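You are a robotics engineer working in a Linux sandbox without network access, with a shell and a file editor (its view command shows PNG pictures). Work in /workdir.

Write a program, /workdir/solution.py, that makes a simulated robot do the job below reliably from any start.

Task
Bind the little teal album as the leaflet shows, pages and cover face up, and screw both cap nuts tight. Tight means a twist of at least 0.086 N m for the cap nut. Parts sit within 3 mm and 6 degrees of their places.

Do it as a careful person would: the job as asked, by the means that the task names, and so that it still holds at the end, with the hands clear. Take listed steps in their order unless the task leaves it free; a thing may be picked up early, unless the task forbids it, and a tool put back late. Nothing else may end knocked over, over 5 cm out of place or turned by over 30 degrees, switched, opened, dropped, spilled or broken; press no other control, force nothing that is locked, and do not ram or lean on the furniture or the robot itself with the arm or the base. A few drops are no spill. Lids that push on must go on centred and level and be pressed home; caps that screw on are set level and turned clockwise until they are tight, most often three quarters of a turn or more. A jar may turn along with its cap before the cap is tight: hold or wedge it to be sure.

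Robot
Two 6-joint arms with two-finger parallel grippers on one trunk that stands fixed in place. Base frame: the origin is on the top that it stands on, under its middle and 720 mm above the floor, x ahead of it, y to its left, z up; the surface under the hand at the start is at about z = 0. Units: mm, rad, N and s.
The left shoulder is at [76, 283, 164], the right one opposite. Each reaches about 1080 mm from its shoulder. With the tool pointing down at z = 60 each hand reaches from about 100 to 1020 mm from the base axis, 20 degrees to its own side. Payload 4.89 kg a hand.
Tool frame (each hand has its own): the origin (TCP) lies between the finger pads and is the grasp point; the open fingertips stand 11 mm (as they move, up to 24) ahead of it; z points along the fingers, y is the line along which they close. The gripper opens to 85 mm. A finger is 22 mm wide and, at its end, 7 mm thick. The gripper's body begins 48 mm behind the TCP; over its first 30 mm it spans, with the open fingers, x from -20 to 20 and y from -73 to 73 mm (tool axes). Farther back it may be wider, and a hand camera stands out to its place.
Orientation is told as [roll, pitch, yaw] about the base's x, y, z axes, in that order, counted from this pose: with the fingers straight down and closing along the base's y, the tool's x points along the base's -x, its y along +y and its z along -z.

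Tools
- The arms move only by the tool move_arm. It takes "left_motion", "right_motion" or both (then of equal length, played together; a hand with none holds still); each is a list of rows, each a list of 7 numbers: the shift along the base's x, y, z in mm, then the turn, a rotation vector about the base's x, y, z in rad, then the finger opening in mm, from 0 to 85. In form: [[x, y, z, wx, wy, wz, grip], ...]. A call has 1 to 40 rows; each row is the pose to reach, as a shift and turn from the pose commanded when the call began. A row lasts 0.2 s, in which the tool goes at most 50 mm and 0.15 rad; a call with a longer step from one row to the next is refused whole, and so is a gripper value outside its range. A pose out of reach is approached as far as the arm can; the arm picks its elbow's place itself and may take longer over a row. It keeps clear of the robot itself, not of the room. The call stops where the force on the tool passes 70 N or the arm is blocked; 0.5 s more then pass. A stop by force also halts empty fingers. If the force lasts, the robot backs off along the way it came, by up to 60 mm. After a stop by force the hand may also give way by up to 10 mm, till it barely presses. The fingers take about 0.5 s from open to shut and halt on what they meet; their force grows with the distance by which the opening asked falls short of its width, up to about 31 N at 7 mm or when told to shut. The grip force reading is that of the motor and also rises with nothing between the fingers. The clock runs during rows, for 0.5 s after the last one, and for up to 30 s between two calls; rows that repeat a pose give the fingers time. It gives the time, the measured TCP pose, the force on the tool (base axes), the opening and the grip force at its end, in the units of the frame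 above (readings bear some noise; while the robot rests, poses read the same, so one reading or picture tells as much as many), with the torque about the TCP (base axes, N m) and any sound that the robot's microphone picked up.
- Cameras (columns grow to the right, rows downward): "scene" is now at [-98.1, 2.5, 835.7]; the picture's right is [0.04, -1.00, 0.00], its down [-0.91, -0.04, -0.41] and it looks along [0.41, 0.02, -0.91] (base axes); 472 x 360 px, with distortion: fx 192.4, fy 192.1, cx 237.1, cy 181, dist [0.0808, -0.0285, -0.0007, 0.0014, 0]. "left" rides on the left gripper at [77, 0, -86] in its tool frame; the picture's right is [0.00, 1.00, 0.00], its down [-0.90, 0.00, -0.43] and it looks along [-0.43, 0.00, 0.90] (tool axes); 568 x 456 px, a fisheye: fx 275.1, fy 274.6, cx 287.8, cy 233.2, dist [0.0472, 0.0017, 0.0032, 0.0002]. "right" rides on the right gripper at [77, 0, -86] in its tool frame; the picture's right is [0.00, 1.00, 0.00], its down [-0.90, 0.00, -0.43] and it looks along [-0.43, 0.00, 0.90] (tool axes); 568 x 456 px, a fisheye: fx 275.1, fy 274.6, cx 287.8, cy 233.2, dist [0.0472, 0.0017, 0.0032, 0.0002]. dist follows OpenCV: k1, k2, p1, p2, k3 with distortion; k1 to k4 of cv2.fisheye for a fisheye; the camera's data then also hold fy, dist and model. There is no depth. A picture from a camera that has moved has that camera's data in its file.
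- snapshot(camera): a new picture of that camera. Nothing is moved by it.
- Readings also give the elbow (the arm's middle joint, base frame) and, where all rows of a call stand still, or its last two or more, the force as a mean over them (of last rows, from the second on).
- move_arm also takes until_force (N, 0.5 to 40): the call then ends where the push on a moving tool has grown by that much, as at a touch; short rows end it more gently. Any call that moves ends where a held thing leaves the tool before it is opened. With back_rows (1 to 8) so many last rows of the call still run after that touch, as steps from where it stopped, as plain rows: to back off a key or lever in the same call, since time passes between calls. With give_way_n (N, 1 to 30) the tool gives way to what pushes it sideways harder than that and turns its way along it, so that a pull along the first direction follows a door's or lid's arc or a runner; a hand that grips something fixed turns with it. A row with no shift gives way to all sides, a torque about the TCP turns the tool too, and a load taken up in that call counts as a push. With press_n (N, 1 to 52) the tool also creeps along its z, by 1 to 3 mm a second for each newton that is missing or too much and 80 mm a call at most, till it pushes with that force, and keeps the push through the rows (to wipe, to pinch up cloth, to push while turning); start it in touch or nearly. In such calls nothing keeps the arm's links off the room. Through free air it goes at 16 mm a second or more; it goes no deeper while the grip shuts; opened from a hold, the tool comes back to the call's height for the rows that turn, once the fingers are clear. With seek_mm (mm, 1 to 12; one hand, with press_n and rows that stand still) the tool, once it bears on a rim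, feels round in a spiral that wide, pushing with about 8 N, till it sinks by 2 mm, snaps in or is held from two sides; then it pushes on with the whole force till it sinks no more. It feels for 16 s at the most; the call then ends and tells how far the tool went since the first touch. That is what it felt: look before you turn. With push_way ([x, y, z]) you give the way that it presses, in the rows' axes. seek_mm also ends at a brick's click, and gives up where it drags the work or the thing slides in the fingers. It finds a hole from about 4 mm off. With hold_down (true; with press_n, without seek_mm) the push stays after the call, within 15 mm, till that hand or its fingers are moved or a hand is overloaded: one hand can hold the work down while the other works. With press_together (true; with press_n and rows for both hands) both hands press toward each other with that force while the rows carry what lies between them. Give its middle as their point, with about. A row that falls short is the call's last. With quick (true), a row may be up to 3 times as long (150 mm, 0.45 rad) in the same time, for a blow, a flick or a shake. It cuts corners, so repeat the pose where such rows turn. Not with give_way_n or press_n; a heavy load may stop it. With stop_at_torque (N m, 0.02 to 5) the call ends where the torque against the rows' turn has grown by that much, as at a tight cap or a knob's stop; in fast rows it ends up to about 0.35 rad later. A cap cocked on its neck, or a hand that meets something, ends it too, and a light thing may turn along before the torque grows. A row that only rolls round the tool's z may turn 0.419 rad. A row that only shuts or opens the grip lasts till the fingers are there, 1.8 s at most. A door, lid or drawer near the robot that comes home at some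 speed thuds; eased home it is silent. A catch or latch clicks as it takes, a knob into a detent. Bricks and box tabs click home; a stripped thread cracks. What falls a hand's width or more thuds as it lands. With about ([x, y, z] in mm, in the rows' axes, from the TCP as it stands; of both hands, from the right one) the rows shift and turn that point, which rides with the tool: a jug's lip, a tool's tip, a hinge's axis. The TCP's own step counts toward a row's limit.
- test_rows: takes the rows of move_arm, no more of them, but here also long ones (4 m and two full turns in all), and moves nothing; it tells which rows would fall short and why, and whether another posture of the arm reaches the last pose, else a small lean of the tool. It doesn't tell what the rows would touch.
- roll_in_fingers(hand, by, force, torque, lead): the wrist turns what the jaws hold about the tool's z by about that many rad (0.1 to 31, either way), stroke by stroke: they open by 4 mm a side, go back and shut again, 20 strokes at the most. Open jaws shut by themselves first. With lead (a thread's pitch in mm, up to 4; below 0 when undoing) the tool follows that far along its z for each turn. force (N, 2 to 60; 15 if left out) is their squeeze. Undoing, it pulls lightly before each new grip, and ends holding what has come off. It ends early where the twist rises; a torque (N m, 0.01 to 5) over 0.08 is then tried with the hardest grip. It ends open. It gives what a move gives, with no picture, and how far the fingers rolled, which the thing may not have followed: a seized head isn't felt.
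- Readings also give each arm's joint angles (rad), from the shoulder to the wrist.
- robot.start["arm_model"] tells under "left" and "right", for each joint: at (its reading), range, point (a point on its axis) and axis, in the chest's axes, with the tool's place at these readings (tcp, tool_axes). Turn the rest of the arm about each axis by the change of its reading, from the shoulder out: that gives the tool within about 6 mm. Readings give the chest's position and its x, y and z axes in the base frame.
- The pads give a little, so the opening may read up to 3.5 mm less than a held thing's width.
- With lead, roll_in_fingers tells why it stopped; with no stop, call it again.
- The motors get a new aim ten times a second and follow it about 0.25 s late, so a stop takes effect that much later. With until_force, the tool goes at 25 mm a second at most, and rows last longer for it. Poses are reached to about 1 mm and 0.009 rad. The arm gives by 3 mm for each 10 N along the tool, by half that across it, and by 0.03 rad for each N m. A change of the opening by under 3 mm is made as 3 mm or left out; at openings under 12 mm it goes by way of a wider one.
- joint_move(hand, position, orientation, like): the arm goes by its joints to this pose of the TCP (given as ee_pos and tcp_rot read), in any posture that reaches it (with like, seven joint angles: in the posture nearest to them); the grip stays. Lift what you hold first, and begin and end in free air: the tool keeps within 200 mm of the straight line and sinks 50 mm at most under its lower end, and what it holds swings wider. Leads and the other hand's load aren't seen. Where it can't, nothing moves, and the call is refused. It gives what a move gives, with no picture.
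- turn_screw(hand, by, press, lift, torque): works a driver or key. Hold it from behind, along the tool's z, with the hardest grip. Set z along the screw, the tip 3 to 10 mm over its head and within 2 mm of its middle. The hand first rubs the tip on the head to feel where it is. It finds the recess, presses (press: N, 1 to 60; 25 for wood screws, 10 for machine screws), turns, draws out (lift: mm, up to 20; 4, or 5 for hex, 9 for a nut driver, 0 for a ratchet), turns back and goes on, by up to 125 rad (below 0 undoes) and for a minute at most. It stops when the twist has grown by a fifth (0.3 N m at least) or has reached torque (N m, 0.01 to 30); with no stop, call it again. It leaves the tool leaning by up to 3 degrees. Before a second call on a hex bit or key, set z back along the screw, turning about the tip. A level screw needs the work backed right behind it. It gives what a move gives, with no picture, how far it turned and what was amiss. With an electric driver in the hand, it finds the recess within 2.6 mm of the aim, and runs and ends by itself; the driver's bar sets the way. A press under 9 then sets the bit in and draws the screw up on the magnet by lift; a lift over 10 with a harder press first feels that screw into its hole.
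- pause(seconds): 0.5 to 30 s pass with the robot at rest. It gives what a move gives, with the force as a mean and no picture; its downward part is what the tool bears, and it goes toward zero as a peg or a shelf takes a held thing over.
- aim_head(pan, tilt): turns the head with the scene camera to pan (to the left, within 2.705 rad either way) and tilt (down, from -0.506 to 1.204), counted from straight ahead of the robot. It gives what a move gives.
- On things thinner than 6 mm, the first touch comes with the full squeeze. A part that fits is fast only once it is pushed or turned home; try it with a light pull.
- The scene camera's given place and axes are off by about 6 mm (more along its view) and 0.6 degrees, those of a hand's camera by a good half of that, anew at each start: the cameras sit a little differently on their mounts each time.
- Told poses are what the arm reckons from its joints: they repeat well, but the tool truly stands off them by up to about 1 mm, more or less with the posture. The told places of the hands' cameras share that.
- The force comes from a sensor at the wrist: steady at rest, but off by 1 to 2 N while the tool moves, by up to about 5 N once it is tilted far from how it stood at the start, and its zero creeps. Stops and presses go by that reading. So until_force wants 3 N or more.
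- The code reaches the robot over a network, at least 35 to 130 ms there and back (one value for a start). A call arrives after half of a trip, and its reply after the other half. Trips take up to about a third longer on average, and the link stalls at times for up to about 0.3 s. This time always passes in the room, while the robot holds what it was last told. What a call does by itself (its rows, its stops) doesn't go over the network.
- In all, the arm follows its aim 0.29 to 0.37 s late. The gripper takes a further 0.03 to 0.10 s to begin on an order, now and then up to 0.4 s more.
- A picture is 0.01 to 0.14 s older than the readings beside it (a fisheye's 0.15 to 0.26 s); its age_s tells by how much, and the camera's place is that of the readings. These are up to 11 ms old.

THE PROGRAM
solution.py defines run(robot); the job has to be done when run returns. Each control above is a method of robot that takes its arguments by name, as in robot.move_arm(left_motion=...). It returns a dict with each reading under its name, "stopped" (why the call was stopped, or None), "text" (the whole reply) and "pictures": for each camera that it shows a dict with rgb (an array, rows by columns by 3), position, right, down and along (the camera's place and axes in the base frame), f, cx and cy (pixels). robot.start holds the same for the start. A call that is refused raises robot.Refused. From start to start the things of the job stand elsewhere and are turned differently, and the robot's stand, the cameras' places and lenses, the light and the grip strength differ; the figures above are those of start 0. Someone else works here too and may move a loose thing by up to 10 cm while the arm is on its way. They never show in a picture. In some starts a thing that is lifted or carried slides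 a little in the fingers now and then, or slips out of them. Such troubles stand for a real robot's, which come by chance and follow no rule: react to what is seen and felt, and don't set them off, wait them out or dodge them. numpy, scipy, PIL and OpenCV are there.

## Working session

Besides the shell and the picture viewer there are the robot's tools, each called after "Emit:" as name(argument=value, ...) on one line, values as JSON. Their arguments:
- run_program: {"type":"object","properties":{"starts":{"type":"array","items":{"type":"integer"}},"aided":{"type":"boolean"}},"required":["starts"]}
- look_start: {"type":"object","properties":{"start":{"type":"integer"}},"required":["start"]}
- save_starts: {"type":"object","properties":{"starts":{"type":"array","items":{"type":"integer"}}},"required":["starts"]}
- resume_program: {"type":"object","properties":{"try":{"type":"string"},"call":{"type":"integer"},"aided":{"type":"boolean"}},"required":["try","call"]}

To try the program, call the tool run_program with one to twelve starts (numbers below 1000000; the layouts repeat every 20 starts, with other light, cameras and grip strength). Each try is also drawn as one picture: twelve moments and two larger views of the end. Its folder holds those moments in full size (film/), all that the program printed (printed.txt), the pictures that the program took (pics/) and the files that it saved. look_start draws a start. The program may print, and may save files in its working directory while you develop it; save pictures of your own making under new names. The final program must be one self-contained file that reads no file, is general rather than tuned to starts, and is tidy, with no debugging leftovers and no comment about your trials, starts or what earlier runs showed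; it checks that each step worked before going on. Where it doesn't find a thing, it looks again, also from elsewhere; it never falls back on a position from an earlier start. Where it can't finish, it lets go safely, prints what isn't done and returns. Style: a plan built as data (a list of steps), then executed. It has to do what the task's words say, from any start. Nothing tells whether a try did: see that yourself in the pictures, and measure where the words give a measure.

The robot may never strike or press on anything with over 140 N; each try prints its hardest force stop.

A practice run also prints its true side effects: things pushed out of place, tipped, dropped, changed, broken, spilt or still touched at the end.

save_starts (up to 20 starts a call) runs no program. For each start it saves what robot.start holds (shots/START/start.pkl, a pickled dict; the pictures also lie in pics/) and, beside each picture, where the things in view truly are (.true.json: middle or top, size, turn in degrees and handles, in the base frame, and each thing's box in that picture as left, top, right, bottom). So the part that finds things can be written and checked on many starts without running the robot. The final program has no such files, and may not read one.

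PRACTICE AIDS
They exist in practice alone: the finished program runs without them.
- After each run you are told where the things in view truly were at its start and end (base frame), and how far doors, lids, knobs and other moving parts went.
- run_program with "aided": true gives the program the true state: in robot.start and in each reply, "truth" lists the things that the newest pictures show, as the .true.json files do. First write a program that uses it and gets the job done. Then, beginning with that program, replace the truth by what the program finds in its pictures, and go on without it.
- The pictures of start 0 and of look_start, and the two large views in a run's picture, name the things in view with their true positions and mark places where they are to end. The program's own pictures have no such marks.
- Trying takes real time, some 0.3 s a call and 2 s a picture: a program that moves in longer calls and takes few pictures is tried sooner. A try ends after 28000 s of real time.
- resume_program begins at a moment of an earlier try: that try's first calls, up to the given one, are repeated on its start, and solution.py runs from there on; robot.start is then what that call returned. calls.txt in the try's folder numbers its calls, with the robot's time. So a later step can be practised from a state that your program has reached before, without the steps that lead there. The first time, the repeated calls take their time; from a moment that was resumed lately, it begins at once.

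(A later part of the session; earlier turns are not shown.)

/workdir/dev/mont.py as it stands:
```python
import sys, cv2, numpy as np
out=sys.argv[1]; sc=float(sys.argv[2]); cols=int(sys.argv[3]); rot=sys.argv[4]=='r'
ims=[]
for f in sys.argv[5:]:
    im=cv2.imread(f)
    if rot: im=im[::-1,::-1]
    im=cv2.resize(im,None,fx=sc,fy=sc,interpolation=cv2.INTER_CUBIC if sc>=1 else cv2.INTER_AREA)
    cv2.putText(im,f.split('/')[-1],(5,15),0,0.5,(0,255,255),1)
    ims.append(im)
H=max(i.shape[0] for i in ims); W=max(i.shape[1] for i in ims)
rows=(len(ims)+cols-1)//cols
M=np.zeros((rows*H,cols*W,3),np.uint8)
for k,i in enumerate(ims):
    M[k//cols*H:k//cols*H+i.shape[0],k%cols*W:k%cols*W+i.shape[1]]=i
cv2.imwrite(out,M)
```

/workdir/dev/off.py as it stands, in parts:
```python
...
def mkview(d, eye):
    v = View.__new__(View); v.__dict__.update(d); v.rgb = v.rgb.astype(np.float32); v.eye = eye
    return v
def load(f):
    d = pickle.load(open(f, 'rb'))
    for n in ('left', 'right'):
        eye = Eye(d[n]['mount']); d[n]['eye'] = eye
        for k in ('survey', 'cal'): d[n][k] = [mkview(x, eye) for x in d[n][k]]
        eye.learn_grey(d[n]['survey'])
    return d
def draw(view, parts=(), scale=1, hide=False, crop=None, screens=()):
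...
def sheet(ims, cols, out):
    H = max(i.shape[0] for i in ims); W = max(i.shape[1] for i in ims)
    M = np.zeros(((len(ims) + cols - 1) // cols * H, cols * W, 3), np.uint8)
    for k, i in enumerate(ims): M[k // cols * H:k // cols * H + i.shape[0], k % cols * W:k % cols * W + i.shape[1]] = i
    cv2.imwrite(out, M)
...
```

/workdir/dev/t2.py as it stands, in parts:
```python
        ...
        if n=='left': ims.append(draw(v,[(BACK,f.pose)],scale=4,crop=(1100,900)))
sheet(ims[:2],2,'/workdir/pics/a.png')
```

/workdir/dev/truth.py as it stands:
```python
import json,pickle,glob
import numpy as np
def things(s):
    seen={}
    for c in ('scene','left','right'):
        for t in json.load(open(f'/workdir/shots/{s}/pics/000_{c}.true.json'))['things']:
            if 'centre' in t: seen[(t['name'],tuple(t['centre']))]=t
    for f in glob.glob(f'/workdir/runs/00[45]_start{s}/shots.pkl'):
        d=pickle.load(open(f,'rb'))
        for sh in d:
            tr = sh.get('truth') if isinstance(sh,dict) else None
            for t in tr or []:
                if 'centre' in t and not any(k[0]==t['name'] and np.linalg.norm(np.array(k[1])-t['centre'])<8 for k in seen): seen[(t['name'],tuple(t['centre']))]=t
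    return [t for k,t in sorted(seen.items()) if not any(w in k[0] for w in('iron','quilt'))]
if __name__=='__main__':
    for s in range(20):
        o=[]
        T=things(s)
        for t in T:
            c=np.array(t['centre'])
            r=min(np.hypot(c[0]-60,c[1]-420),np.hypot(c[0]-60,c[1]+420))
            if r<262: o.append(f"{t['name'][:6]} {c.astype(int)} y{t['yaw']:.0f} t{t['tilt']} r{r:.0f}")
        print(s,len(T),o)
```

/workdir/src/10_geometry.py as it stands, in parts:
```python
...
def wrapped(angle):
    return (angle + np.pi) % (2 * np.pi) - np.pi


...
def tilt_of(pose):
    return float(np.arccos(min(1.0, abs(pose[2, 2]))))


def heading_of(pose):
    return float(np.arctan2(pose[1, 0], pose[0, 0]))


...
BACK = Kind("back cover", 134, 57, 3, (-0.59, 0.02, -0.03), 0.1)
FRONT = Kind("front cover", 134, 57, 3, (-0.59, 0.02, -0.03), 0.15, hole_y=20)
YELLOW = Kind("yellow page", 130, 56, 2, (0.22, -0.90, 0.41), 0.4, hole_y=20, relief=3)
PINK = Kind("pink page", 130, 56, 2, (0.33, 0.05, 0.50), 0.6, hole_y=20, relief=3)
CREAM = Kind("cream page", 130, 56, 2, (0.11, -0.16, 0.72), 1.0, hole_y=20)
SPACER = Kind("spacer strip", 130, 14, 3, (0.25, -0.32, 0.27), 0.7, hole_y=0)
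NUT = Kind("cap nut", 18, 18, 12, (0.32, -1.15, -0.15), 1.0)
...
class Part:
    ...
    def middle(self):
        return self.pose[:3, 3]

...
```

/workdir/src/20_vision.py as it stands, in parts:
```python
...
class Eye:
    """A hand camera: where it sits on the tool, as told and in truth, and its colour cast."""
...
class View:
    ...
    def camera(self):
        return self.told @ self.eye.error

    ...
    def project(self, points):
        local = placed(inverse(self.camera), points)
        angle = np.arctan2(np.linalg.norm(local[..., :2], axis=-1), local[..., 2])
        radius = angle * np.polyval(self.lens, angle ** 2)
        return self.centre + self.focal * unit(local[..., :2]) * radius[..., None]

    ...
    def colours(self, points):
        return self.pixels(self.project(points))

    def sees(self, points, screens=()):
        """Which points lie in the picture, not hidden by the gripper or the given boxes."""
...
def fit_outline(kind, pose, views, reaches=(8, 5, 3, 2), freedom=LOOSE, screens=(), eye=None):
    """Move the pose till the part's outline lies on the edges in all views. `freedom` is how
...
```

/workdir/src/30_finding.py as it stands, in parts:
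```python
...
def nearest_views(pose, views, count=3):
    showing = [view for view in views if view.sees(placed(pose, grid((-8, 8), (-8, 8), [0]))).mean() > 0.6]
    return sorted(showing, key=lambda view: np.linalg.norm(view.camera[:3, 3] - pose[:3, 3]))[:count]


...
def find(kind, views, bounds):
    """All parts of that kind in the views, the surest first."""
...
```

Emit:
run_program(starts=[10,11,12,13,14,15,16,17,18,19], aided=true)

```text
start 10: the program ran to its end; ended at 81 s after 46 calls; force stops 0; side effects: none; picture: runs/013_start10/film.png
truly, at the start (base frame, mm): yellow album page middle [340.0, -255.0, 9.0], turned 53.0 degrees; spacer strip middle [210.0, 41.0, 7.0], turned 5.0 degrees; pink album page middle [461.0, 312.0, 8.0], turned 23.0 degrees; spacer strip middle [399.0, -451.0, 17.0], turned -166.0 degrees; cream album page middle [395.0, 105.0, 17.0], turned -91.0 degrees; front cover middle [290.0, -395.0, 18.0], turned -88.0 degrees; cap nut middle [213.0, -165.0, 9.0], turned 152.0 degrees; cap nut middle [397.0, -501.0, 12.0], turned 139.0 degrees; album leaflet middle [570.0, -65.0, 133.0], turned -90.0 degrees; iron heat dial middle [820.0, 45.0, 238.0], turned to 0.0 degrees (shut 0.0, open 270.0); iron middle [820.0, 60.0, 235.0], turned -90.0 degrees; quilt square middle [818.0, -382.0, 160.0], its own corners [[973.0, -210.0, 160.0], [669.0, -227.0, 163.0], [674.0, -534.0, 161.0], [977.0, -518.0, 167.0]], 100% lying open; album project board middle [340.0, -65.0, 8.0], turned -90.0 degrees; back cover middle [300.0, -65.0, 20.0], turned -90.0 degrees; ironing board middle [820.0, -350.0, -281.0], turned -90.0 degrees
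truly, at the end (base frame, mm): yellow album page middle [340.0, -255.0, 9.0], turned 53.0 degrees; spacer strip middle [210.0, 41.0, 7.0], turned 5.0 degrees; pink album page middle [461.0, 312.0, 8.0], turned 23.0 degrees; spacer strip middle [399.0, -451.0, 17.0], turned -166.0 degrees; cream album page middle [395.0, 105.0, 17.0], turned -91.0 degrees; front cover middle [290.0, -395.0, 18.0], turned -88.0 degrees; cap nut middle [213.0, -165.0, 9.0], turned 152.0 degrees; cap nut middle [397.0, -501.0, 12.0], turned 139.0 degrees
truly, parts that move: iron heat dial turns from 0 (shut) to 270 (open) degrees: 0 at the start, 0 to 0 on the way, 0 at the end

start 11: the program ran to its end; ended at 85 s after 46 calls; force stops 0; side effects: none; picture: runs/013_start11/film.png
truly, at the start (base frame, mm): yellow album page middle [380.0, -203.0, 16.0], turned -11.0 degrees; spacer strip middle [243.0, 99.0, 8.0], turned -15.0 degrees; pink album page middle [331.0, 245.0, 14.0], turned -164.0 degrees; spacer strip middle [426.0, -344.0, 13.0], turned 96.0 degrees; cream album page middle [397.0, 56.0, 17.0], turned -116.0 degrees; front cover middle [290.0, -395.0, 18.0], turned -88.0 degrees; cap nut middle [275.0, -289.0, 12.0], turned -147.0 degrees; cap nut middle [445.0, -422.0, 12.0], turned -53.0 degrees; quilt square middle [818.0, -382.0, 160.0], its own corners [[973.0, -210.0, 160.0], [669.0, -228.0, 163.0], [674.0, -534.0, 161.0], [977.0, -518.0, 167.0]], 100% lying open; ironing board middle [820.0, -350.0, -281.0], turned -90.0 degrees; iron heat dial middle [820.0, 45.0, 238.0], turned to 0.0 degrees (shut 0.0, open 270.0); album leaflet middle [570.0, -65.0, 133.0], turned -90.0 degrees; iron middle [820.0, 60.0, 235.0],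 turned -90.0 degrees; album project board middle [340.0, -65.0, 8.0], turned -90.0 degrees; back cover middle [300.0, -65.0, 20.0], turned -90.0 degrees
truly, at the end (base frame, mm): yellow album page middle [380.0, -203.0, 16.0], turned -11.0 degrees; spacer strip middle [243.0, 99.0, 8.0], turned -15.0 degrees; pink album page middle [331.0, 245.0, 14.0], turned -164.0 degrees; spacer strip middle [426.0, -344.0, 13.0], turned 96.0 degrees; cream album page middle [397.0, 56.0, 17.0], turned -116.0 degrees; front cover middle [290.0, -395.0, 18.0], turned -88.0 degrees; cap nut middle [275.0, -289.0, 12.0], turned -147.0 degrees; cap nut middle [445.0, -422.0, 12.0], turned -53.0 degrees
truly, parts that move: iron heat dial turns from 0 (shut) to 270 (open) degrees: 0 at the start, 0 to 0 on the way, 0 at the end

start 12: the program ran to its end; ended at 84 s after 46 calls; force stops 0; side effects: none; picture: runs/013_start12/film.png
truly, at the start (base frame, mm): yellow album page middle [417.0, -188.0, 19.0], turned -97.0 degrees; spacer strip middle [219.0, 133.0, 7.0], turned -82.0 degrees; pink album page middle [436.0, 240.0, 14.0], turned -134.0 degrees; spacer strip middle [371.0, -482.0, 8.0], turned 7.0 degrees; cream album page middle [391.0, 46.0, 16.0], turned -90.0 degrees; front cover middle [290.0, -395.0, 18.0], turned -88.0 degrees; cap nut middle [325.0, 80.0, 12.0], turned 2.0 degrees; cap nut middle [247.0, -40.0, 12.0], turned 107.0 degrees; album leaflet middle [570.0, -65.0, 133.0], turned -90.0 degrees; quilt square middle [818.0, -382.0, 160.0], its own corners [[973.0, -210.0, 160.0], [669.0, -228.0, 163.0], [674.0, -534.0, 161.0], [977.0, -518.0, 167.0]], 100% lying open; ironing board middle [820.0, -350.0, -281.0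], turned -90.0 degrees; iron heat dial middle [820.0, 45.0, 238.0], turned to 0.0 degrees (shut 0.0, open 270.0); iron middle [820.0, 60.0, 235.0], turned -90.0 degrees; album project board middle [340.0, -65.0, 8.0], turned -90.0 degrees; back cover middle [300.0, -65.0, 20.0], turned -90.0 degrees
truly, at the end (base frame, mm): yellow album page middle [417.0, -188.0, 19.0], turned -97.0 degrees; spacer strip middle [219.0, 133.0, 7.0], turned -82.0 degrees; pink album page middle [436.0, 240.0, 14.0], turned -134.0 degrees; spacer strip middle [371.0, -482.0, 8.0], turned 7.0 degrees; cream album page middle [391.0, 46.0, 16.0], turned -90.0 degrees; front cover middle [290.0, -395.0, 18.0], turned -88.0 degrees; cap nut middle [325.0, 80.0, 12.0], turned 2.0 degrees; cap nut middle [247.0, -40.0, 12.0], turned 107.0 degrees
truly, parts that move: iron heat dial turns from 0 (shut) to 270 (open) degrees: 0 at the start, 0 to 0 on the way, 0 at the end

start 13: the program ran to its end; ended at 86 s after 46 calls; force stops 0; side effects: none; picture: runs/013_start13/film.png
truly, at the start (base frame, mm): yellow album page middle [375.0, -196.0, 17.0], turned -162.0 degrees; spacer strip middle [375.0, 297.0, 15.0], turned 81.0 degrees; pink album page middle [208.0, 149.0, 8.0], turned 45.0 degrees; spacer strip middle [433.0, -435.0, 8.0], turned 89.0 degrees; cream album page middle [403.0, 27.0, 15.0], turned 113.0 degrees; front cover middle [290.0, -395.0, 18.0], turned -88.0 degrees; cap nut middle [223.0, -46.0, 12.0], turned 52.0 degrees; cap nut middle [226.0, -299.0, 12.0], turned 55.0 degrees; album leaflet middle [570.0, -65.0, 133.0], turned -90.0 degrees; quilt square middle [818.0, -382.0, 160.0], its own corners [[973.0, -210.0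, 160.0], [669.0, -227.0, 163.0], [674.0, -534.0, 161.0], [977.0, -518.0, 167.0]], 100% lying open; iron heat dial middle [820.0, 45.0, 238.0], turned to 0.0 degrees (shut 0.0, open 270.0); iron middle [820.0, 60.0, 235.0], turned -90.0 degrees; ironing board middle [820.0, -350.0, -281.0], turned -90.0 degrees; album project board middle [340.0, -65.0, 8.0], turned -90.0 degrees; back cover middle [300.0, -65.0, 20.0], turned -90.0 degrees
truly, at the end (base frame, mm): yellow album page middle [375.0, -196.0, 17.0], turned -162.0 degrees; spacer strip middle [375.0, 297.0, 15.0], turned 81.0 degrees; pink album page middle [208.0, 149.0, 8.0], turned 45.0 degrees; spacer strip middle [433.0, -435.0, 8.0], turned 89.0 degrees; cream album page middle [403.0, 27.0, 15.0], turned 113.0 degrees; front cover middle [290.0, -395.0, 18.0], turned -88.0 degrees; cap nut middle [223.0, -46.0, 12.0], turned 53.0 degrees; cap nut middle [226.0, -299.0, 12.0], turned 55.0 degrees
truly, parts that move: iron heat dial turns from 0 (shut) to 270 (open) degrees: 0 at the start, 0 to 0 on the way, 0 at the end

start 14: the program ran to its end; ended at 82 s after 46 calls; force stops 0; side effects: none; picture: runs/013_start14/film.png
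truly, at the start (base frame, mm): yellow album page middle [386.0, -287.0, 19.0], turned -93.0 degrees; spacer strip middle [394.0, 194.0, 18.0], turned 127.0 degrees; pink album page middle [393.0, 373.0, 9.0], turned 23.0 degrees; spacer strip middle [240.0, -237.0, 8.0], turned 2.0 degrees; cream album page middle [395.0, -6.0, 13.0], turned 67.0 degrees; front cover middle [290.0, -395.0, 18.0], turned -88.0 degrees; cap nut middle [222.0, -78.0, 12.0], turned 135.0 degrees; cap nut middle [466.0, -460.0, 9.0], turned -56.0 degrees; iron heat dial middle [820.0, 45.0, 238.0], turned to 0.0 degrees (shut 0.0, open 270.0); quilt square middle [818.0, -382.0, 160.0], its own corners [[973.0, -210.0, 160.0], [669.0, -227.0, 163.0], [674.0, -534.0, 161.0], [977.0, -518.0, 167.0]], 100% lying open; album leaflet middle [570.0, -65.0, 133.0], turned -90.0 degrees; iron middle [820.0, 60.0, 235.0], turned -90.0 degrees; ironing board middle [820.0, -350.0, -281.0], turned -90.0 degrees; album project board middle [340.0, -65.0, 8.0], turned -90.0 degrees; back cover middle [300.0, -65.0, 20.0], turned -90.0 degrees
truly, at the end (base frame, mm): yellow album page middle [386.0, -287.0, 19.0], turned -93.0 degrees; spacer strip middle [394.0, 194.0, 18.0], turned 127.0 degrees; pink album page middle [393.0, 373.0, 9.0], turned 23.0 degrees; spacer strip middle [240.0, -237.0, 8.0], turned 2.0 degrees; cream album page middle [395.0, -6.0, 13.0], turned 67.0 degrees; front cover middle [290.0, -395.0, 18.0], turned -88.0 degrees; cap nut middle [222.0, -78.0, 12.0], turned 135.0 degrees; cap nut middle [467.0, -460.0, 9.0], turned -56.0 degrees
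truly, parts that move: iron heat dial turns from 0 (shut) to 270 (open) degrees: 0 at the start, 0 to 0 on the way, 0 at the end

start 15: the program ran to its end; ended at 81 s after 46 calls; force stops 0; side effects: none; picture: runs/013_start15/film.png
truly, at the start (base frame, mm): yellow album page middle [374.0, -158.0, 15.0], turned -39.0 degrees; spacer strip middle [291.0, 205.0, 18.0], turned 64.0 degrees; pink album page middle [418.0, 349.0, 14.0], turned -180.0 degrees; spacer strip middle [215.0, -249.0, 12.0], turned 134.0 degrees; cream album page middle [378.0, 183.0, 15.0], turned 32.0 degrees; front cover middle [290.0, -345.0, 18.0], turned -88.0 degrees; cap nut middle [247.0, -134.0, 12.0], turned -79.0 degrees; cap nut middle [246.0, 1.0, 12.0], turned -134.0 degrees; quilt square middle [818.0, -332.0, 160.0], its own corners [[973.0, -160.0, 160.0], [669.0, -178.0, 163.0], [674.0, -484.0, 161.0], [977.0, -468.0, 167.0]], 100% lying open; ironing board middle [820.0, -300.0, -281.0], turned -90.0 degrees; album leaflet middle [570.0, -15.0, 133.0], turned -90.0 degrees; iron heat dial middle [820.0, 95.0, 238.0], turned to 0.0 degrees (shut 0.0, open 270.0); iron middle [820.0, 110.0, 235.0], turned -90.0 degrees; album project board middle [340.0, -15.0, 8.0], turned -90.0 degrees
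truly, at the end (base frame, mm): yellow album page middle [374.0, -158.0, 15.0], turned -39.0 degrees; spacer strip middle [291.0, 205.0, 18.0], turned 64.0 degrees; pink album page middle [418.0, 349.0, 14.0], turned -180.0 degrees; spacer strip middle [215.0, -249.0, 12.0], turned 135.0 degrees; cream album page middle [378.0, 183.0, 15.0], turned 32.0 degrees; front cover middle [290.0, -345.0, 18.0], turned -88.0 degrees; cap nut middle [247.0, -134.0, 12.0], turned -79.0 degrees; cap nut middle [246.0, 1.0, 12.0], turned -134.0 degrees
truly, parts that move: iron heat dial turns from 0 (shut) to 270 (open) degrees: 0 at the start, 0 to 0 on the way, 0 at the end

start 16: the program ran to its end; ended at 85 s after 46 calls; force stops 0; side effects: none; picture: runs/013_start16/film.png
truly, at the start (base frame, mm): yellow album page middle [347.0, -206.0, 16.0], turned 91.0 degrees; spacer strip middle [284.0, 141.0, 8.0], turned -76.0 degrees; pink album page middle [385.0, 389.0, 14.0], turned 128.0 degrees; spacer strip middle [411.0, -418.0, 7.0], turned 8.0 degrees; cream album page middle [345.0, 155.0, 17.0], turned -91.0 degrees; front cover middle [240.0, -345.0, 18.0], turned -88.0 degrees; cap nut middle [310.0, -303.0, 12.0], turned 173.0 degrees; cap nut middle [302.0, -345.0, 12.0], turned 111.0 degrees; iron heat dial middle [770.0, 95.0, 238.0], turned to 0.0 degrees (shut 0.0, open 270.0); album leaflet middle [529.0, 57.0, 133.0], turned -90.0 degrees; iron middle [770.0, 110.0, 235.0], turned -90.0 degrees; quilt square middle [768.0, -332.0, 160.0], its own corners [[923.0, -160.0, 160.0], [619.0, -178.0, 163.0], [624.0, -484.0, 161.0], [927.0, -468.0, 167.0]], 100% lying open; ironing board middle [770.0, -300.0, -281.0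], turned -90.0 degrees; album project board middle [290.0, -15.0, 8.0], turned -90.0 degrees; back cover middle [250.0, -15.0, 20.0], turned -90.0 degrees
truly, at the end (base frame, mm): yellow album page middle [347.0, -206.0, 16.0], turned 91.0 degrees; spacer strip middle [284.0, 141.0, 8.0], turned -76.0 degrees; pink album page middle [385.0, 389.0, 14.0], turned 128.0 degrees; spacer strip middle [411.0, -418.0, 7.0], turned 8.0 degrees; cream album page middle [345.0, 155.0, 17.0], turned -91.0 degrees; front cover middle [240.0, -345.0, 18.0], turned -88.0 degrees; cap nut middle [310.0, -303.0, 12.0], turned 173.0 degrees; cap nut middle [302.0, -345.0, 12.0], turned 111.0 degrees
truly, parts that move: iron heat dial turns from 0 (shut) to 270 (open) degrees: 0 at the start, 0 to 0 on the way, 0 at the end

start 17: the program ran to its end; ended at 83 s after 46 calls; force stops 0; side effects: none; picture: runs/013_start17/film.png
truly, at the start (base frame, mm): yellow album page middle [362.0, -238.0, 14.0], turned -29.0 degrees; spacer strip middle [409.0, 178.0, 8.0], turned 4.0 degrees; pink album page middle [426.0, 256.0, 15.0], turned 28.0 degrees; spacer strip middle [326.0, -436.0, 19.0], turned -118.0 degrees; cream album page middle [343.0, 91.0, 12.0], turned 63.0 degrees; front cover middle [290.0, -395.0, 18.0], turned -88.0 degrees; cap nut middle [228.0, 26.0, 12.0], turned -76.0 degrees; cap nut middle [213.0, -139.0, 9.0], turned -54.0 degrees; album leaflet middle [570.0, -65.0, 133.0], turned -90.0 degrees; quilt square middle [818.0, -382.0, 160.0], its own corners [[973.0, -210.0, 160.0], [669.0, -228.0, 163.0], [674.0, -534.0, 161.0], [977.0, -518.0, 167.0]], 100% lying open; ironing board middle [820.0, -350.0, -281.0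], turned -90.0 degrees; iron heat dial middle [820.0, 45.0, 238.0], turned to 0.0 degrees (shut 0.0, open 270.0); iron middle [820.0, 60.0, 235.0], turned -90.0 degrees; album project board middle [340.0, -65.0, 8.0], turned -90.0 degrees; back cover middle [300.0, -65.0, 20.0], turned -90.0 degrees
truly, at the end (base frame, mm): yellow album page middle [362.0, -238.0, 14.0], turned -29.0 degrees; spacer strip middle [409.0, 178.0, 8.0], turned 4.0 degrees; pink album page middle [426.0, 256.0, 15.0], turned 28.0 degrees; spacer strip middle [327.0, -436.0, 19.0], turned -118.0 degrees; cream album page middle [343.0, 91.0, 12.0], turned 63.0 degrees; front cover middle [290.0, -395.0, 18.0], turned -88.0 degrees; cap nut middle [228.0, 26.0, 12.0], turned -76.0 degrees; cap nut middle [213.0, -139.0, 9.0], turned -54.0 degrees
truly, parts that move: iron heat dial turns from 0 (shut) to 270 (open) degrees: 0 at the start, 0 to 0 on the way, 0 at the end

start 18: the program ran to its end; ended at 85 s after 46 calls; force stops 0; side effects: none; picture: runs/013_start18/film.png
truly, at the start (base frame, mm): yellow album page middle [380.0, -216.0, 16.0], turned 48.0 degrees; spacer strip middle [251.0, 177.0, 12.0], turned -16.0 degrees; pink album page middle [468.0, 238.0, 8.0], turned 111.0 degrees; spacer strip middle [332.0, -360.0, 18.0], turned 144.0 degrees; cream album page middle [421.0, 76.0, 15.0], turned -94.0 degrees; front cover middle [290.0, -395.0, 18.0], turned -88.0 degrees; cap nut middle [324.0, 61.0, 12.0], turned -175.0 degrees; cap nut middle [245.0, -242.0, 12.0], turned -68.0 degrees; album leaflet middle [570.0, -65.0, 133.0], turned -90.0 degrees; quilt square middle [818.0, -382.0, 160.0], its own corners [[973.0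, -210.0, 160.0], [669.0, -228.0, 163.0], [674.0, -534.0, 161.0], [977.0, -518.0, 167.0]], 100% lying open; ironing board middle [820.0, -350.0, -281.0], turned -90.0 degrees; album project board middle [340.0, -65.0, 8.0], turned -90.0 degrees; iron heat dial middle [820.0, 45.0, 238.0], turned to 0.0 degrees (shut 0.0, open 270.0); back cover middle [300.0, -65.0, 20.0], turned -90.0 degrees; iron middle [820.0, 60.0, 235.0], turned -90.0 degrees
truly, at the end (base frame, mm): yellow album page middle [380.0, -216.0, 16.0], turned 48.0 degrees; spacer strip middle [251.0, 177.0, 12.0], turned -15.0 degrees; pink album page middle [468.0, 238.0, 8.0], turned 111.0 degrees; spacer strip middle [332.0, -360.0, 18.0], turned 144.0 degrees; cream album page middle [421.0, 76.0, 15.0], turned -94.0 degrees; front cover middle [290.0, -395.0, 18.0], turned -88.0 degrees; cap nut middle [324.0, 61.0, 12.0], turned -175.0 degrees; cap nut middle [245.0, -242.0, 12.0], turned -68.0 degrees
truly, parts that move: iron heat dial turns from 0 (shut) to 270 (open) degrees: 0 at the start, 0 to 0 on the way, 0 at the end

start 19: the program ran to its end; ended at 81 s after 46 calls; force stops 0; side effects: none; picture: runs/013_start19/film.png
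truly, at the start (base frame, mm): yellow album page middle [404.0, -160.0, 16.0], turned -105.0 degrees; spacer strip middle [304.0, 158.0, 13.0], turned -116.0 degrees; pink album page middle [393.0, 299.0, 16.0], turned 102.0 degrees; spacer strip middle [444.0, -366.0, 8.0], turned -176.0 degrees; cream album page middle [374.0, 55.0, 17.0], turned 92.0 degrees; front cover middle [290.0, -395.0, 18.0], turned -88.0 degrees; cap nut middle [316.0, -196.0, 12.0], turned 135.0 degrees; cap nut middle [213.0, -267.0, 9.0], turned -146.0 degrees; quilt square middle [818.0, -382.0, 160.0], its own corners [[973.0, -210.0, 160.0], [669.0, -228.0, 163.0], [674.0, -534.0, 161.0], [977.0, -518.0, 167.0]], 100% lying open; album leaflet middle [570.0, -65.0, 133.0], turned -90.0 degrees; iron heat dial middle [820.0, 45.0, 238.0], turned to 0.0 degrees (shut 0.0, open 270.0); ironing board middle [820.0, -350.0, -281.0], turned -90.0 degrees; iron middle [820.0, 60.0, 235.0], turned -90.0 degrees; album project board middle [340.0, -65.0, 8.0], turned -90.0 degrees; back cover middle [300.0, -65.0, 20.0], turned -90.0 degrees
truly, at the end (base frame, mm): yellow album page middle [404.0, -160.0, 16.0], turned -105.0 degrees; spacer strip middle [304.0, 158.0, 13.0], turned -116.0 degrees; pink album page middle [393.0, 299.0, 16.0], turned 102.0 degrees; spacer strip middle [444.0, -366.0, 8.0], turned -176.0 degrees; cream album page middle [374.0, 55.0, 17.0], turned 92.0 degrees; front cover middle [290.0, -395.0, 18.0], turned -88.0 degrees; cap nut middle [316.0, -196.0, 12.0], turned 135.0 degrees; cap nut middle [213.0, -267.0, 9.0], turned -146.0 degrees
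truly, parts that move: iron heat dial turns from 0 (shut) to 270 (open) degrees: 0 at the start, 0 to 0 on the way, 0 at the end
```

```bash
cd /workdir && cat >> dev/off.py <<'EOF'
def load_run(folder):
    d = pickle.load(open(folder + '/meta.pkl', 'rb'))
    eyes = {}
    for n, e in d['eyes'].items():
        eyes[n] = Eye(e['mount']); eyes[n].__dict__.update(e)
    files = sorted((f for f in glob.glob(folder + '/pics/*.png') if not f.split('/')[-1].startswith('000_') and 'scene' not in f), key=lambda f: int(f.split('/')[-1].split('_')[0]))
    V = []
    for x, f in zip(d['views'], files):
        x = dict(x); x['rgb'] = cv2.imread(f)[..., ::-1]; x.pop('grey', None)
        v = mkview(x, eyes[x['hand']]); v.file = f; V.append(v)
    return V, d['extra']
NAMES={BACK:'back cover',FRONT:'front cover',YELLOW:'yellow album page',PINK:'pink album page',CREAM:'cream album page',SPACER:'spacer strip',NUT:'cap nut'}
EOF
cat > dev/t4.py <<'EOF'
from off import *
from truth import things
for s in map(int,sys.argv[1:]):
    V,extra=load_run(glob.glob(f'/workdir/runs/01[23]_start{s}')[0])
    V=[V[i] for i in (0,1,2,7,8,9)]
    T=things(s); t0=time.time(); o=[]
    for kind in (FRONT,YELLOW,PINK,CREAM,SPACER,NUT):
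        ps=find(kind,V,lambda p:p[0]<560)
        tr=[t for t in T if t['name']==NAMES[kind]]
        r=[]
        for p in ps[:len(tr)+1]:
            t=min(tr,key=lambda t:np.linalg.norm(p.middle[:2]-t['centre'][:2]))
            e=np.linalg.norm(p.middle[:2]-t['centre'][:2]); dy=np.degrees(wrapped(heading_of(p.pose)-np.radians(t['yaw'])))
            if kind is SPACER: dy=(dy+90)%180-90
            if kind is NUT: dy=0
            ok=e<4 and abs(dy)<3
            r.append(f"{p.score:.2f}" if ok else f"[{p.score:.2f} e{e:.0f} y{dy:.0f}]")
        o.append(kind.name[:2]+' '+' '.join(r))
    print(s,' | '.join(o),f'{time.time()-t0:.0f}s',flush=True)
EOF
cd dev && (OMP_NUM_THREADS=1 python3 t4.py $(seq 0 9) > /tmp/a.txt & OMP_NUM_THREADS=1 python3 t4.py $(seq 10 19) > /tmp/b.txt; wait; cat /tmp/a.txt /tmp/b.txt)
```

```text
0 fr 0.74 [0.36 e331 y-2] | ye 0.99 [0.18 e456 y-166] | pi 0.93 [0.11 e62 y-0] | cr 0.97 [0.22 e396 y-47] | sp 0.99 0.93 [0.70 e244 y-78] | ca 0.74 0.73 [0.54 e154 y0] 13s
1 fr 0.91 [0.28 e330 y-2] | ye 0.87 | pi 0.97 | cr 0.85 [0.30 e307 y126] | sp 0.91 0.83 [0.73 e233 y-39] | ca 0.78 0.75 [0.53 e150 y0] 13s
2 fr 0.97 [0.33 e330 y-2] | ye 0.95 | pi 0.94 [0.16 e64 y-0] | cr 0.93 [0.19 e193 y-149] | sp 0.95 0.95 | ca 0.82 0.65 [0.58 e223 y0] 13s
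3 fr 0.92 [0.34 e330 y-2] | ye 0.95 | pi 0.87 [0.11 e65 y1] | cr 0.97 [0.26 e285 y128] | sp 0.99 0.93 [0.70 e209 y85] | ca 0.79 0.68 [0.52 e217 y0] 13s
4 fr 0.96 [0.38 e330 y-2] | ye 0.96 | pi 0.99 | cr 0.99 [0.25 e394 y23] | sp 1.00 0.93 [0.74 e197 y-30] | ca 0.70 0.69 [0.59 e112 y0] 14s
5 fr 0.64 [0.32 e329 y-2] | ye 1.00 | pi 0.73 [0.13 e66 y-1] | cr 0.89 [0.32 e411 y39] | sp [0.99 e5 y5] 0.87 [0.50 e251 y33] | ca 0.91 0.76 [0.56 e115 y0] 13s
6 fr 0.78 [0.30 e330 y-2] | ye 0.94 [0.12 e56 y3] | pi 0.84 [0.11 e32 y-94] | cr 0.73 [0.20 e199 y172] | sp 1.00 0.93 [0.68 e206 y-75] | ca 0.64 0.63 [0.48 e177 y0] 13s
7 fr 0.99 [0.27 e330 y-2] | ye 0.95 | pi 0.92 [0.13 e51 y90] | cr 0.95 [0.47 e189 y7] | sp 1.00 0.83 [0.52 e285 y-11] | ca 0.81 0.57 [0.49 e122 y0] 12s
8 fr 0.78 [0.35 e330 y-2] | ye 0.99 | pi 0.96 [0.11 e58 y-0] | cr 0.99 [0.25 e336 y173] | sp 0.98 0.97 [0.71 e216 y0] | ca 0.80 [0.72 e5 y0] [0.52 e172 y0] 12s
9 fr 0.97 [0.37 e330 y-2] | ye 0.96 [0.16 e81 y-180] | pi 1.00 [0.13 e60 y-0] | cr 1.00 [0.25 e163 y178] | sp 0.97 0.97 [0.47 e161 y66] | ca 0.70 [0.58 e212 y0] 0.55 12s
10 fr 0.98 [0.33 e330 y-2] | ye 0.94 | pi 0.93 [0.12 e54 y-90] | cr 0.84 [0.26 e158 y179] | sp 0.95 0.83 [0.78 e185 y77] | ca [0.72 e4 y0] 0.72 [0.54 e144 y0] 13s
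11 fr 0.99 [0.34 e330 y-2] | ye 0.93 [0.15 e80 y2] | pi 0.89 [0.10 e62 y-0] | cr 0.93 [0.19 e196 y-152] | sp 1.00 0.93 | ca 0.78 0.71 [0.50 e190 y0] 12s
12 fr 0.93 [0.35 e330 y-2] | ye 0.98 | pi 0.99 | cr 1.00 [0.26 e293 y176] | sp 0.98 0.95 [0.37 e80 y2] | ca 0.81 [0.68 e226 y0] 0.60 13s
13 fr 0.85 [0.34 e329 y-2] | ye 0.95 [0.15 e80 y-0] | pi 0.88 | cr 0.98 [0.18 e180 y149] | sp 1.00 0.99 [0.45 e247 y-33] | ca 0.68 0.52 [0.52 e233 y0] 13s
14 fr 0.88 [0.34 e330 y-2] | ye 0.97 | pi 0.98 [0.10 e59 y-0] | cr 0.89 [0.18 e331 y28] | sp 0.98 0.91 | ca 0.67 0.65 [0.50 e130 y0] 12s
15 fr 0.78 [0.30 e330 y-2] | ye 0.92 [0.13 e63 y0] | pi 0.98 [0.12 e63 y0] | cr 0.99 [0.37 e215 y-110] | sp 1.00 0.86 [0.50 e248 y-33] | ca 0.72 0.70 [0.51 e191 y0] 13s
16 fr 0.96 [0.38 e330 y-2] | ye 0.99 [0.13 e497 y0] | pi 0.86 | cr 0.98 [0.20 e185 y-81] | sp 0.95 0.94 [0.71 e225 y-18] | ca 0.70 0.66 [0.65 e43 y0] 13s
17 fr 0.75 [0.35 e330 y-2] | ye 0.97 [0.52 e41 y180] | pi 0.97 [0.11 e58 y0] | cr 0.98 [0.26 e185 y23] | sp 1.00 0.99 | ca 0.72 0.61 [0.56 e237 y0] 12s
18 fr 0.68 [0.29 e330 y-2] | ye 0.93 [0.11 e235 y134] | pi 0.73 [0.10 e63 y-19] | cr 0.86 [0.43 e214 y-6] | sp 1.00 0.91 | ca 0.69 0.65 [0.57 e178 y0] 13s
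19 fr 0.99 [0.36 e329 y-2] | ye 0.97 | pi 0.99 [0.11 e59 y1] | cr 0.88 [0.19 e219 y169] | sp 0.87 0.84 [0.74 e277 y25] | ca 0.71 0.70 [0.50 e153 y0] 12s
```

```bash
cd /workdir/dev && cat > t5.py <<'EOF'
from off import *
from truth import things
ims=[]
for s in (0,1,9,10,12,13,16,19):
    V,extra=load_run(glob.glob(f'/workdir/runs/01[23]_start{s}')[0])
    V=[V[i] for i in (0,1,2,7,8,9)]
    for kind in (SPACER,NUT):
        ps=find(kind,V,lambda p:p[0]<560)
        for p in ps[:3]:
            v=nearest_views(p.pose,V)[0]
            sc=2 if kind is SPACER else 6
            im=draw(v,[(kind,p.pose)],scale=sc,crop=(260,200)).copy()
            f=fit_outline(kind,p.pose,nearest_views(p.pose,V),(2,))
            cv2.putText(im,f"{s} {p.score:.2f} su{f.support:.2f} z{p.middle[2]:.0f} t{np.degrees(tilt_of(p.pose)):.0f} h{f.sides[4]:.1f},{f.sides[5]:.1f}",(2,12),0,0.42,(255,255,255),1)
            ims.append(im)
sheet(ims,6,'/workdir/pics/a.png')
EOF
python3 t5.py
```

```text
(no output)
```

View /workdir/pics/a.png

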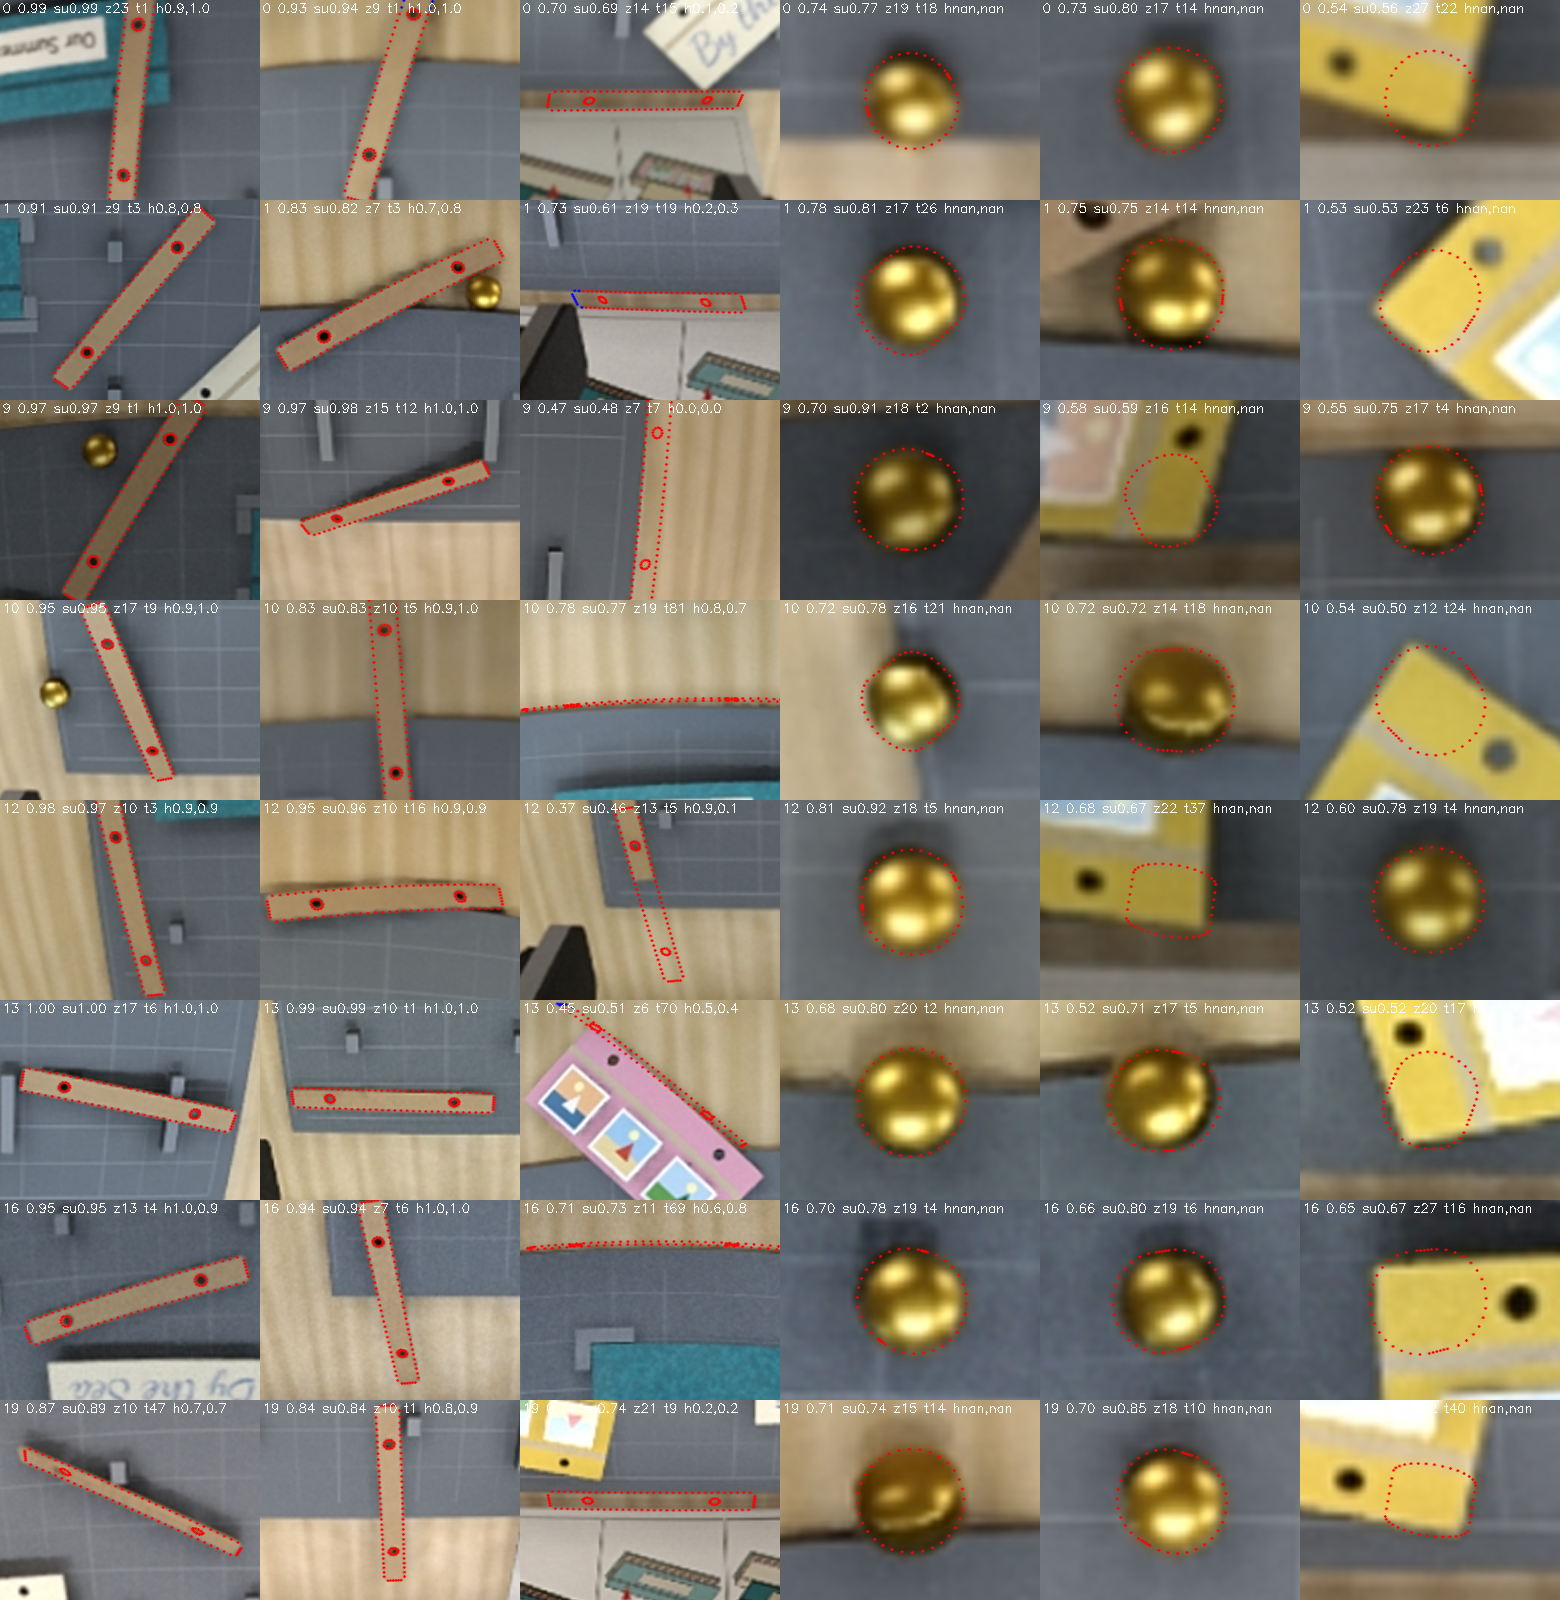

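```bash
cd /workdir && ls runs/012_start8/pics | head -40 | tr '\n' ' '; python3 dev/mont.py pics/a.png 1 3 r $(ls runs/012_start8/pics/0*_right.png | sed -n '2,4p') $(ls runs/013_start16/pics/0*_left.png | sed -n '2,4p')
```

```text
000_left.json 000_left.png 000_right.json 000_right.png 000_scene.json 000_scene.png 006_left.json 006_left.png 009_left.json 009_left.png 011_left.json 011_left.png 014_left.json 014_left.png 016_left.json 016_left.png 020_left.json 020_left.png 022_left.json 022_left.png 034_right.json 034_right.png 036_right.json 036_right.png 038_right.json 038_right.png 041_right.json 041_right.png 043_right.json 043_right.png 047_right.json 047_right.png 049_right.json 049_right.png 
```

View /workdir/pics/a.png

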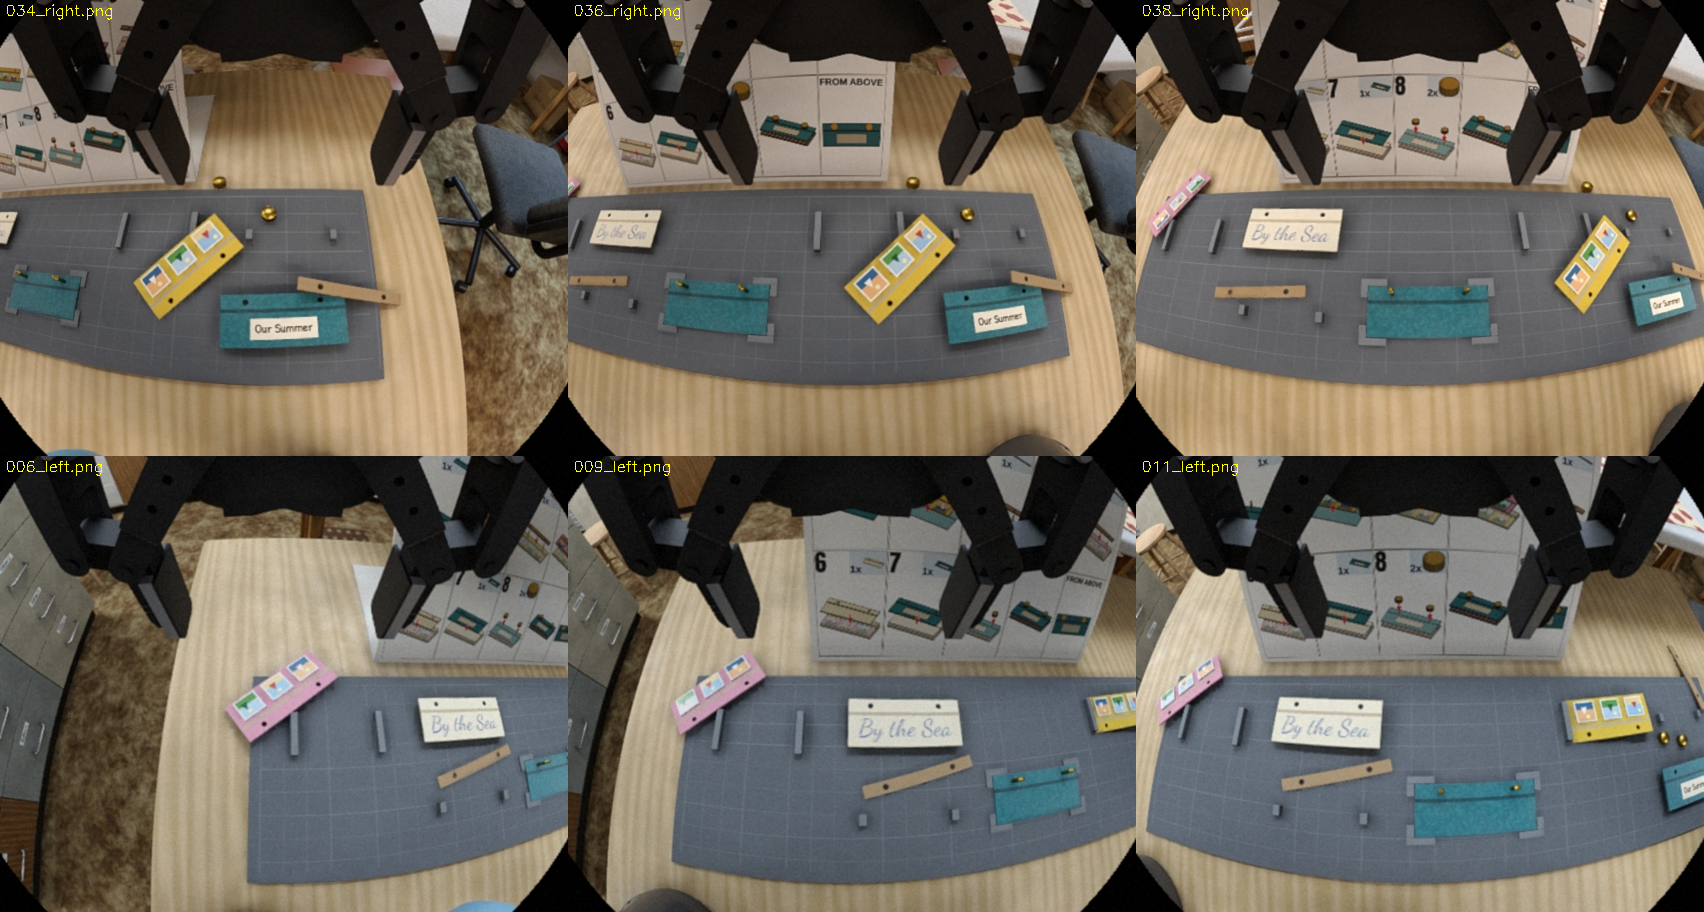

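```bash
cd /workdir/dev && cat > t6.py <<'EOF'
from off import *
def poly(im,v,pts,col,sc):
    q=np.concatenate([np.linspace(a,b,20) for a,b in zip(pts,pts[1:])])
    cv2.polylines(im,[(((v.project(q)+.5)*sc-.5)*16).astype(np.int32)],False,col,1,cv2.LINE_AA,4)
ims=[]
for s,i in ((8,7),(16,0)):
    V,ex=load_run(glob.glob(f'/workdir/runs/01[23]_start{s}')[0])
    v=V[i]; sc=2; im=draw(v,scale=sc).copy()
    b=ex[v.hand][:3,3]; fx,fy=(b[0]+173.5,b[1]) if s==8 else (529-96.5,57)
    for lean,col in ((15,(0,0,255)),(25,(0,255,0))):
        t=np.tan(np.radians(lean))*265
        poly(im,v,np.array([(fx+t,fy-210,265),(fx,fy-210,2),(fx,fy+210,2),(fx+t,fy+210,265)]),col,sc)
    poly(im,v,np.array([(fx,fy-210,2),(fx+193,fy-210,2),(fx+193,fy+210,2),(fx,fy+210,2)]),(255,0,0),sc)
    ims.append(im[::-1,::-1])
sheet(ims,2,'/workdir/pics/a.png')
# median mosaic of the board at z=16 over all layouts
x,y=np.meshgrid(np.arange(175,-95,-.5),np.arange(455,-455,-.5),indexing='ij')
acc=[]
for s in range(20):
    V,ex=load_run(glob.glob(f'/workdir/runs/01[23]_start{s}')[0])
    best=np.full(x.shape,1e9); img=np.zeros(x.shape+(3,),np.uint8)
    for i in (0,1,2,7,8,9):
        v=V[i]; b=ex[v.hand][:3,3]
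        P=np.stack([x+b[0],y+b[1],np.full_like(x,16.)],-1)
        d=np.linalg.norm(P-v.camera[:3,3],axis=-1)+1e5*~v.sees(P[::4,::4]).repeat(4,0).repeat(4,1)
        m=d<best; best[m]=d[m]; img[m]=np.clip(v.colours(P)/v.grey*110,0,255)[m]
    acc.append(img)
M=np.percentile(np.array(acc),30,axis=0).astype(np.uint8)[...,::-1].copy()
M=np.clip((M.astype(float)-60)*2.2,0,255).astype(np.uint8)
def px(a,b): return (int(round((455-b)*2)),int(round((175-a)*2)))
for (a,b,l,w) in [(95,k+65,50,8) for k in(-285,-185,55,155,225,325)]+[(90,-290,12,8),(90,-390,12,8),(-10,120,12,8),(-10,220,12,8),(-10,-280,50,8),(-10,-380,50,8)]:
    cv2.rectangle(M,px(a+l/2,b+w/2),px(a-l/2,b-w/2),(0,0,255),1)
cv2.rectangle(M,px(160,440),px(-80,-440),(0,255,0),1)
cv2.imwrite('/workdir/pics/b.png',M)
EOF
python3 t6.py
```

```text
(no output)
```

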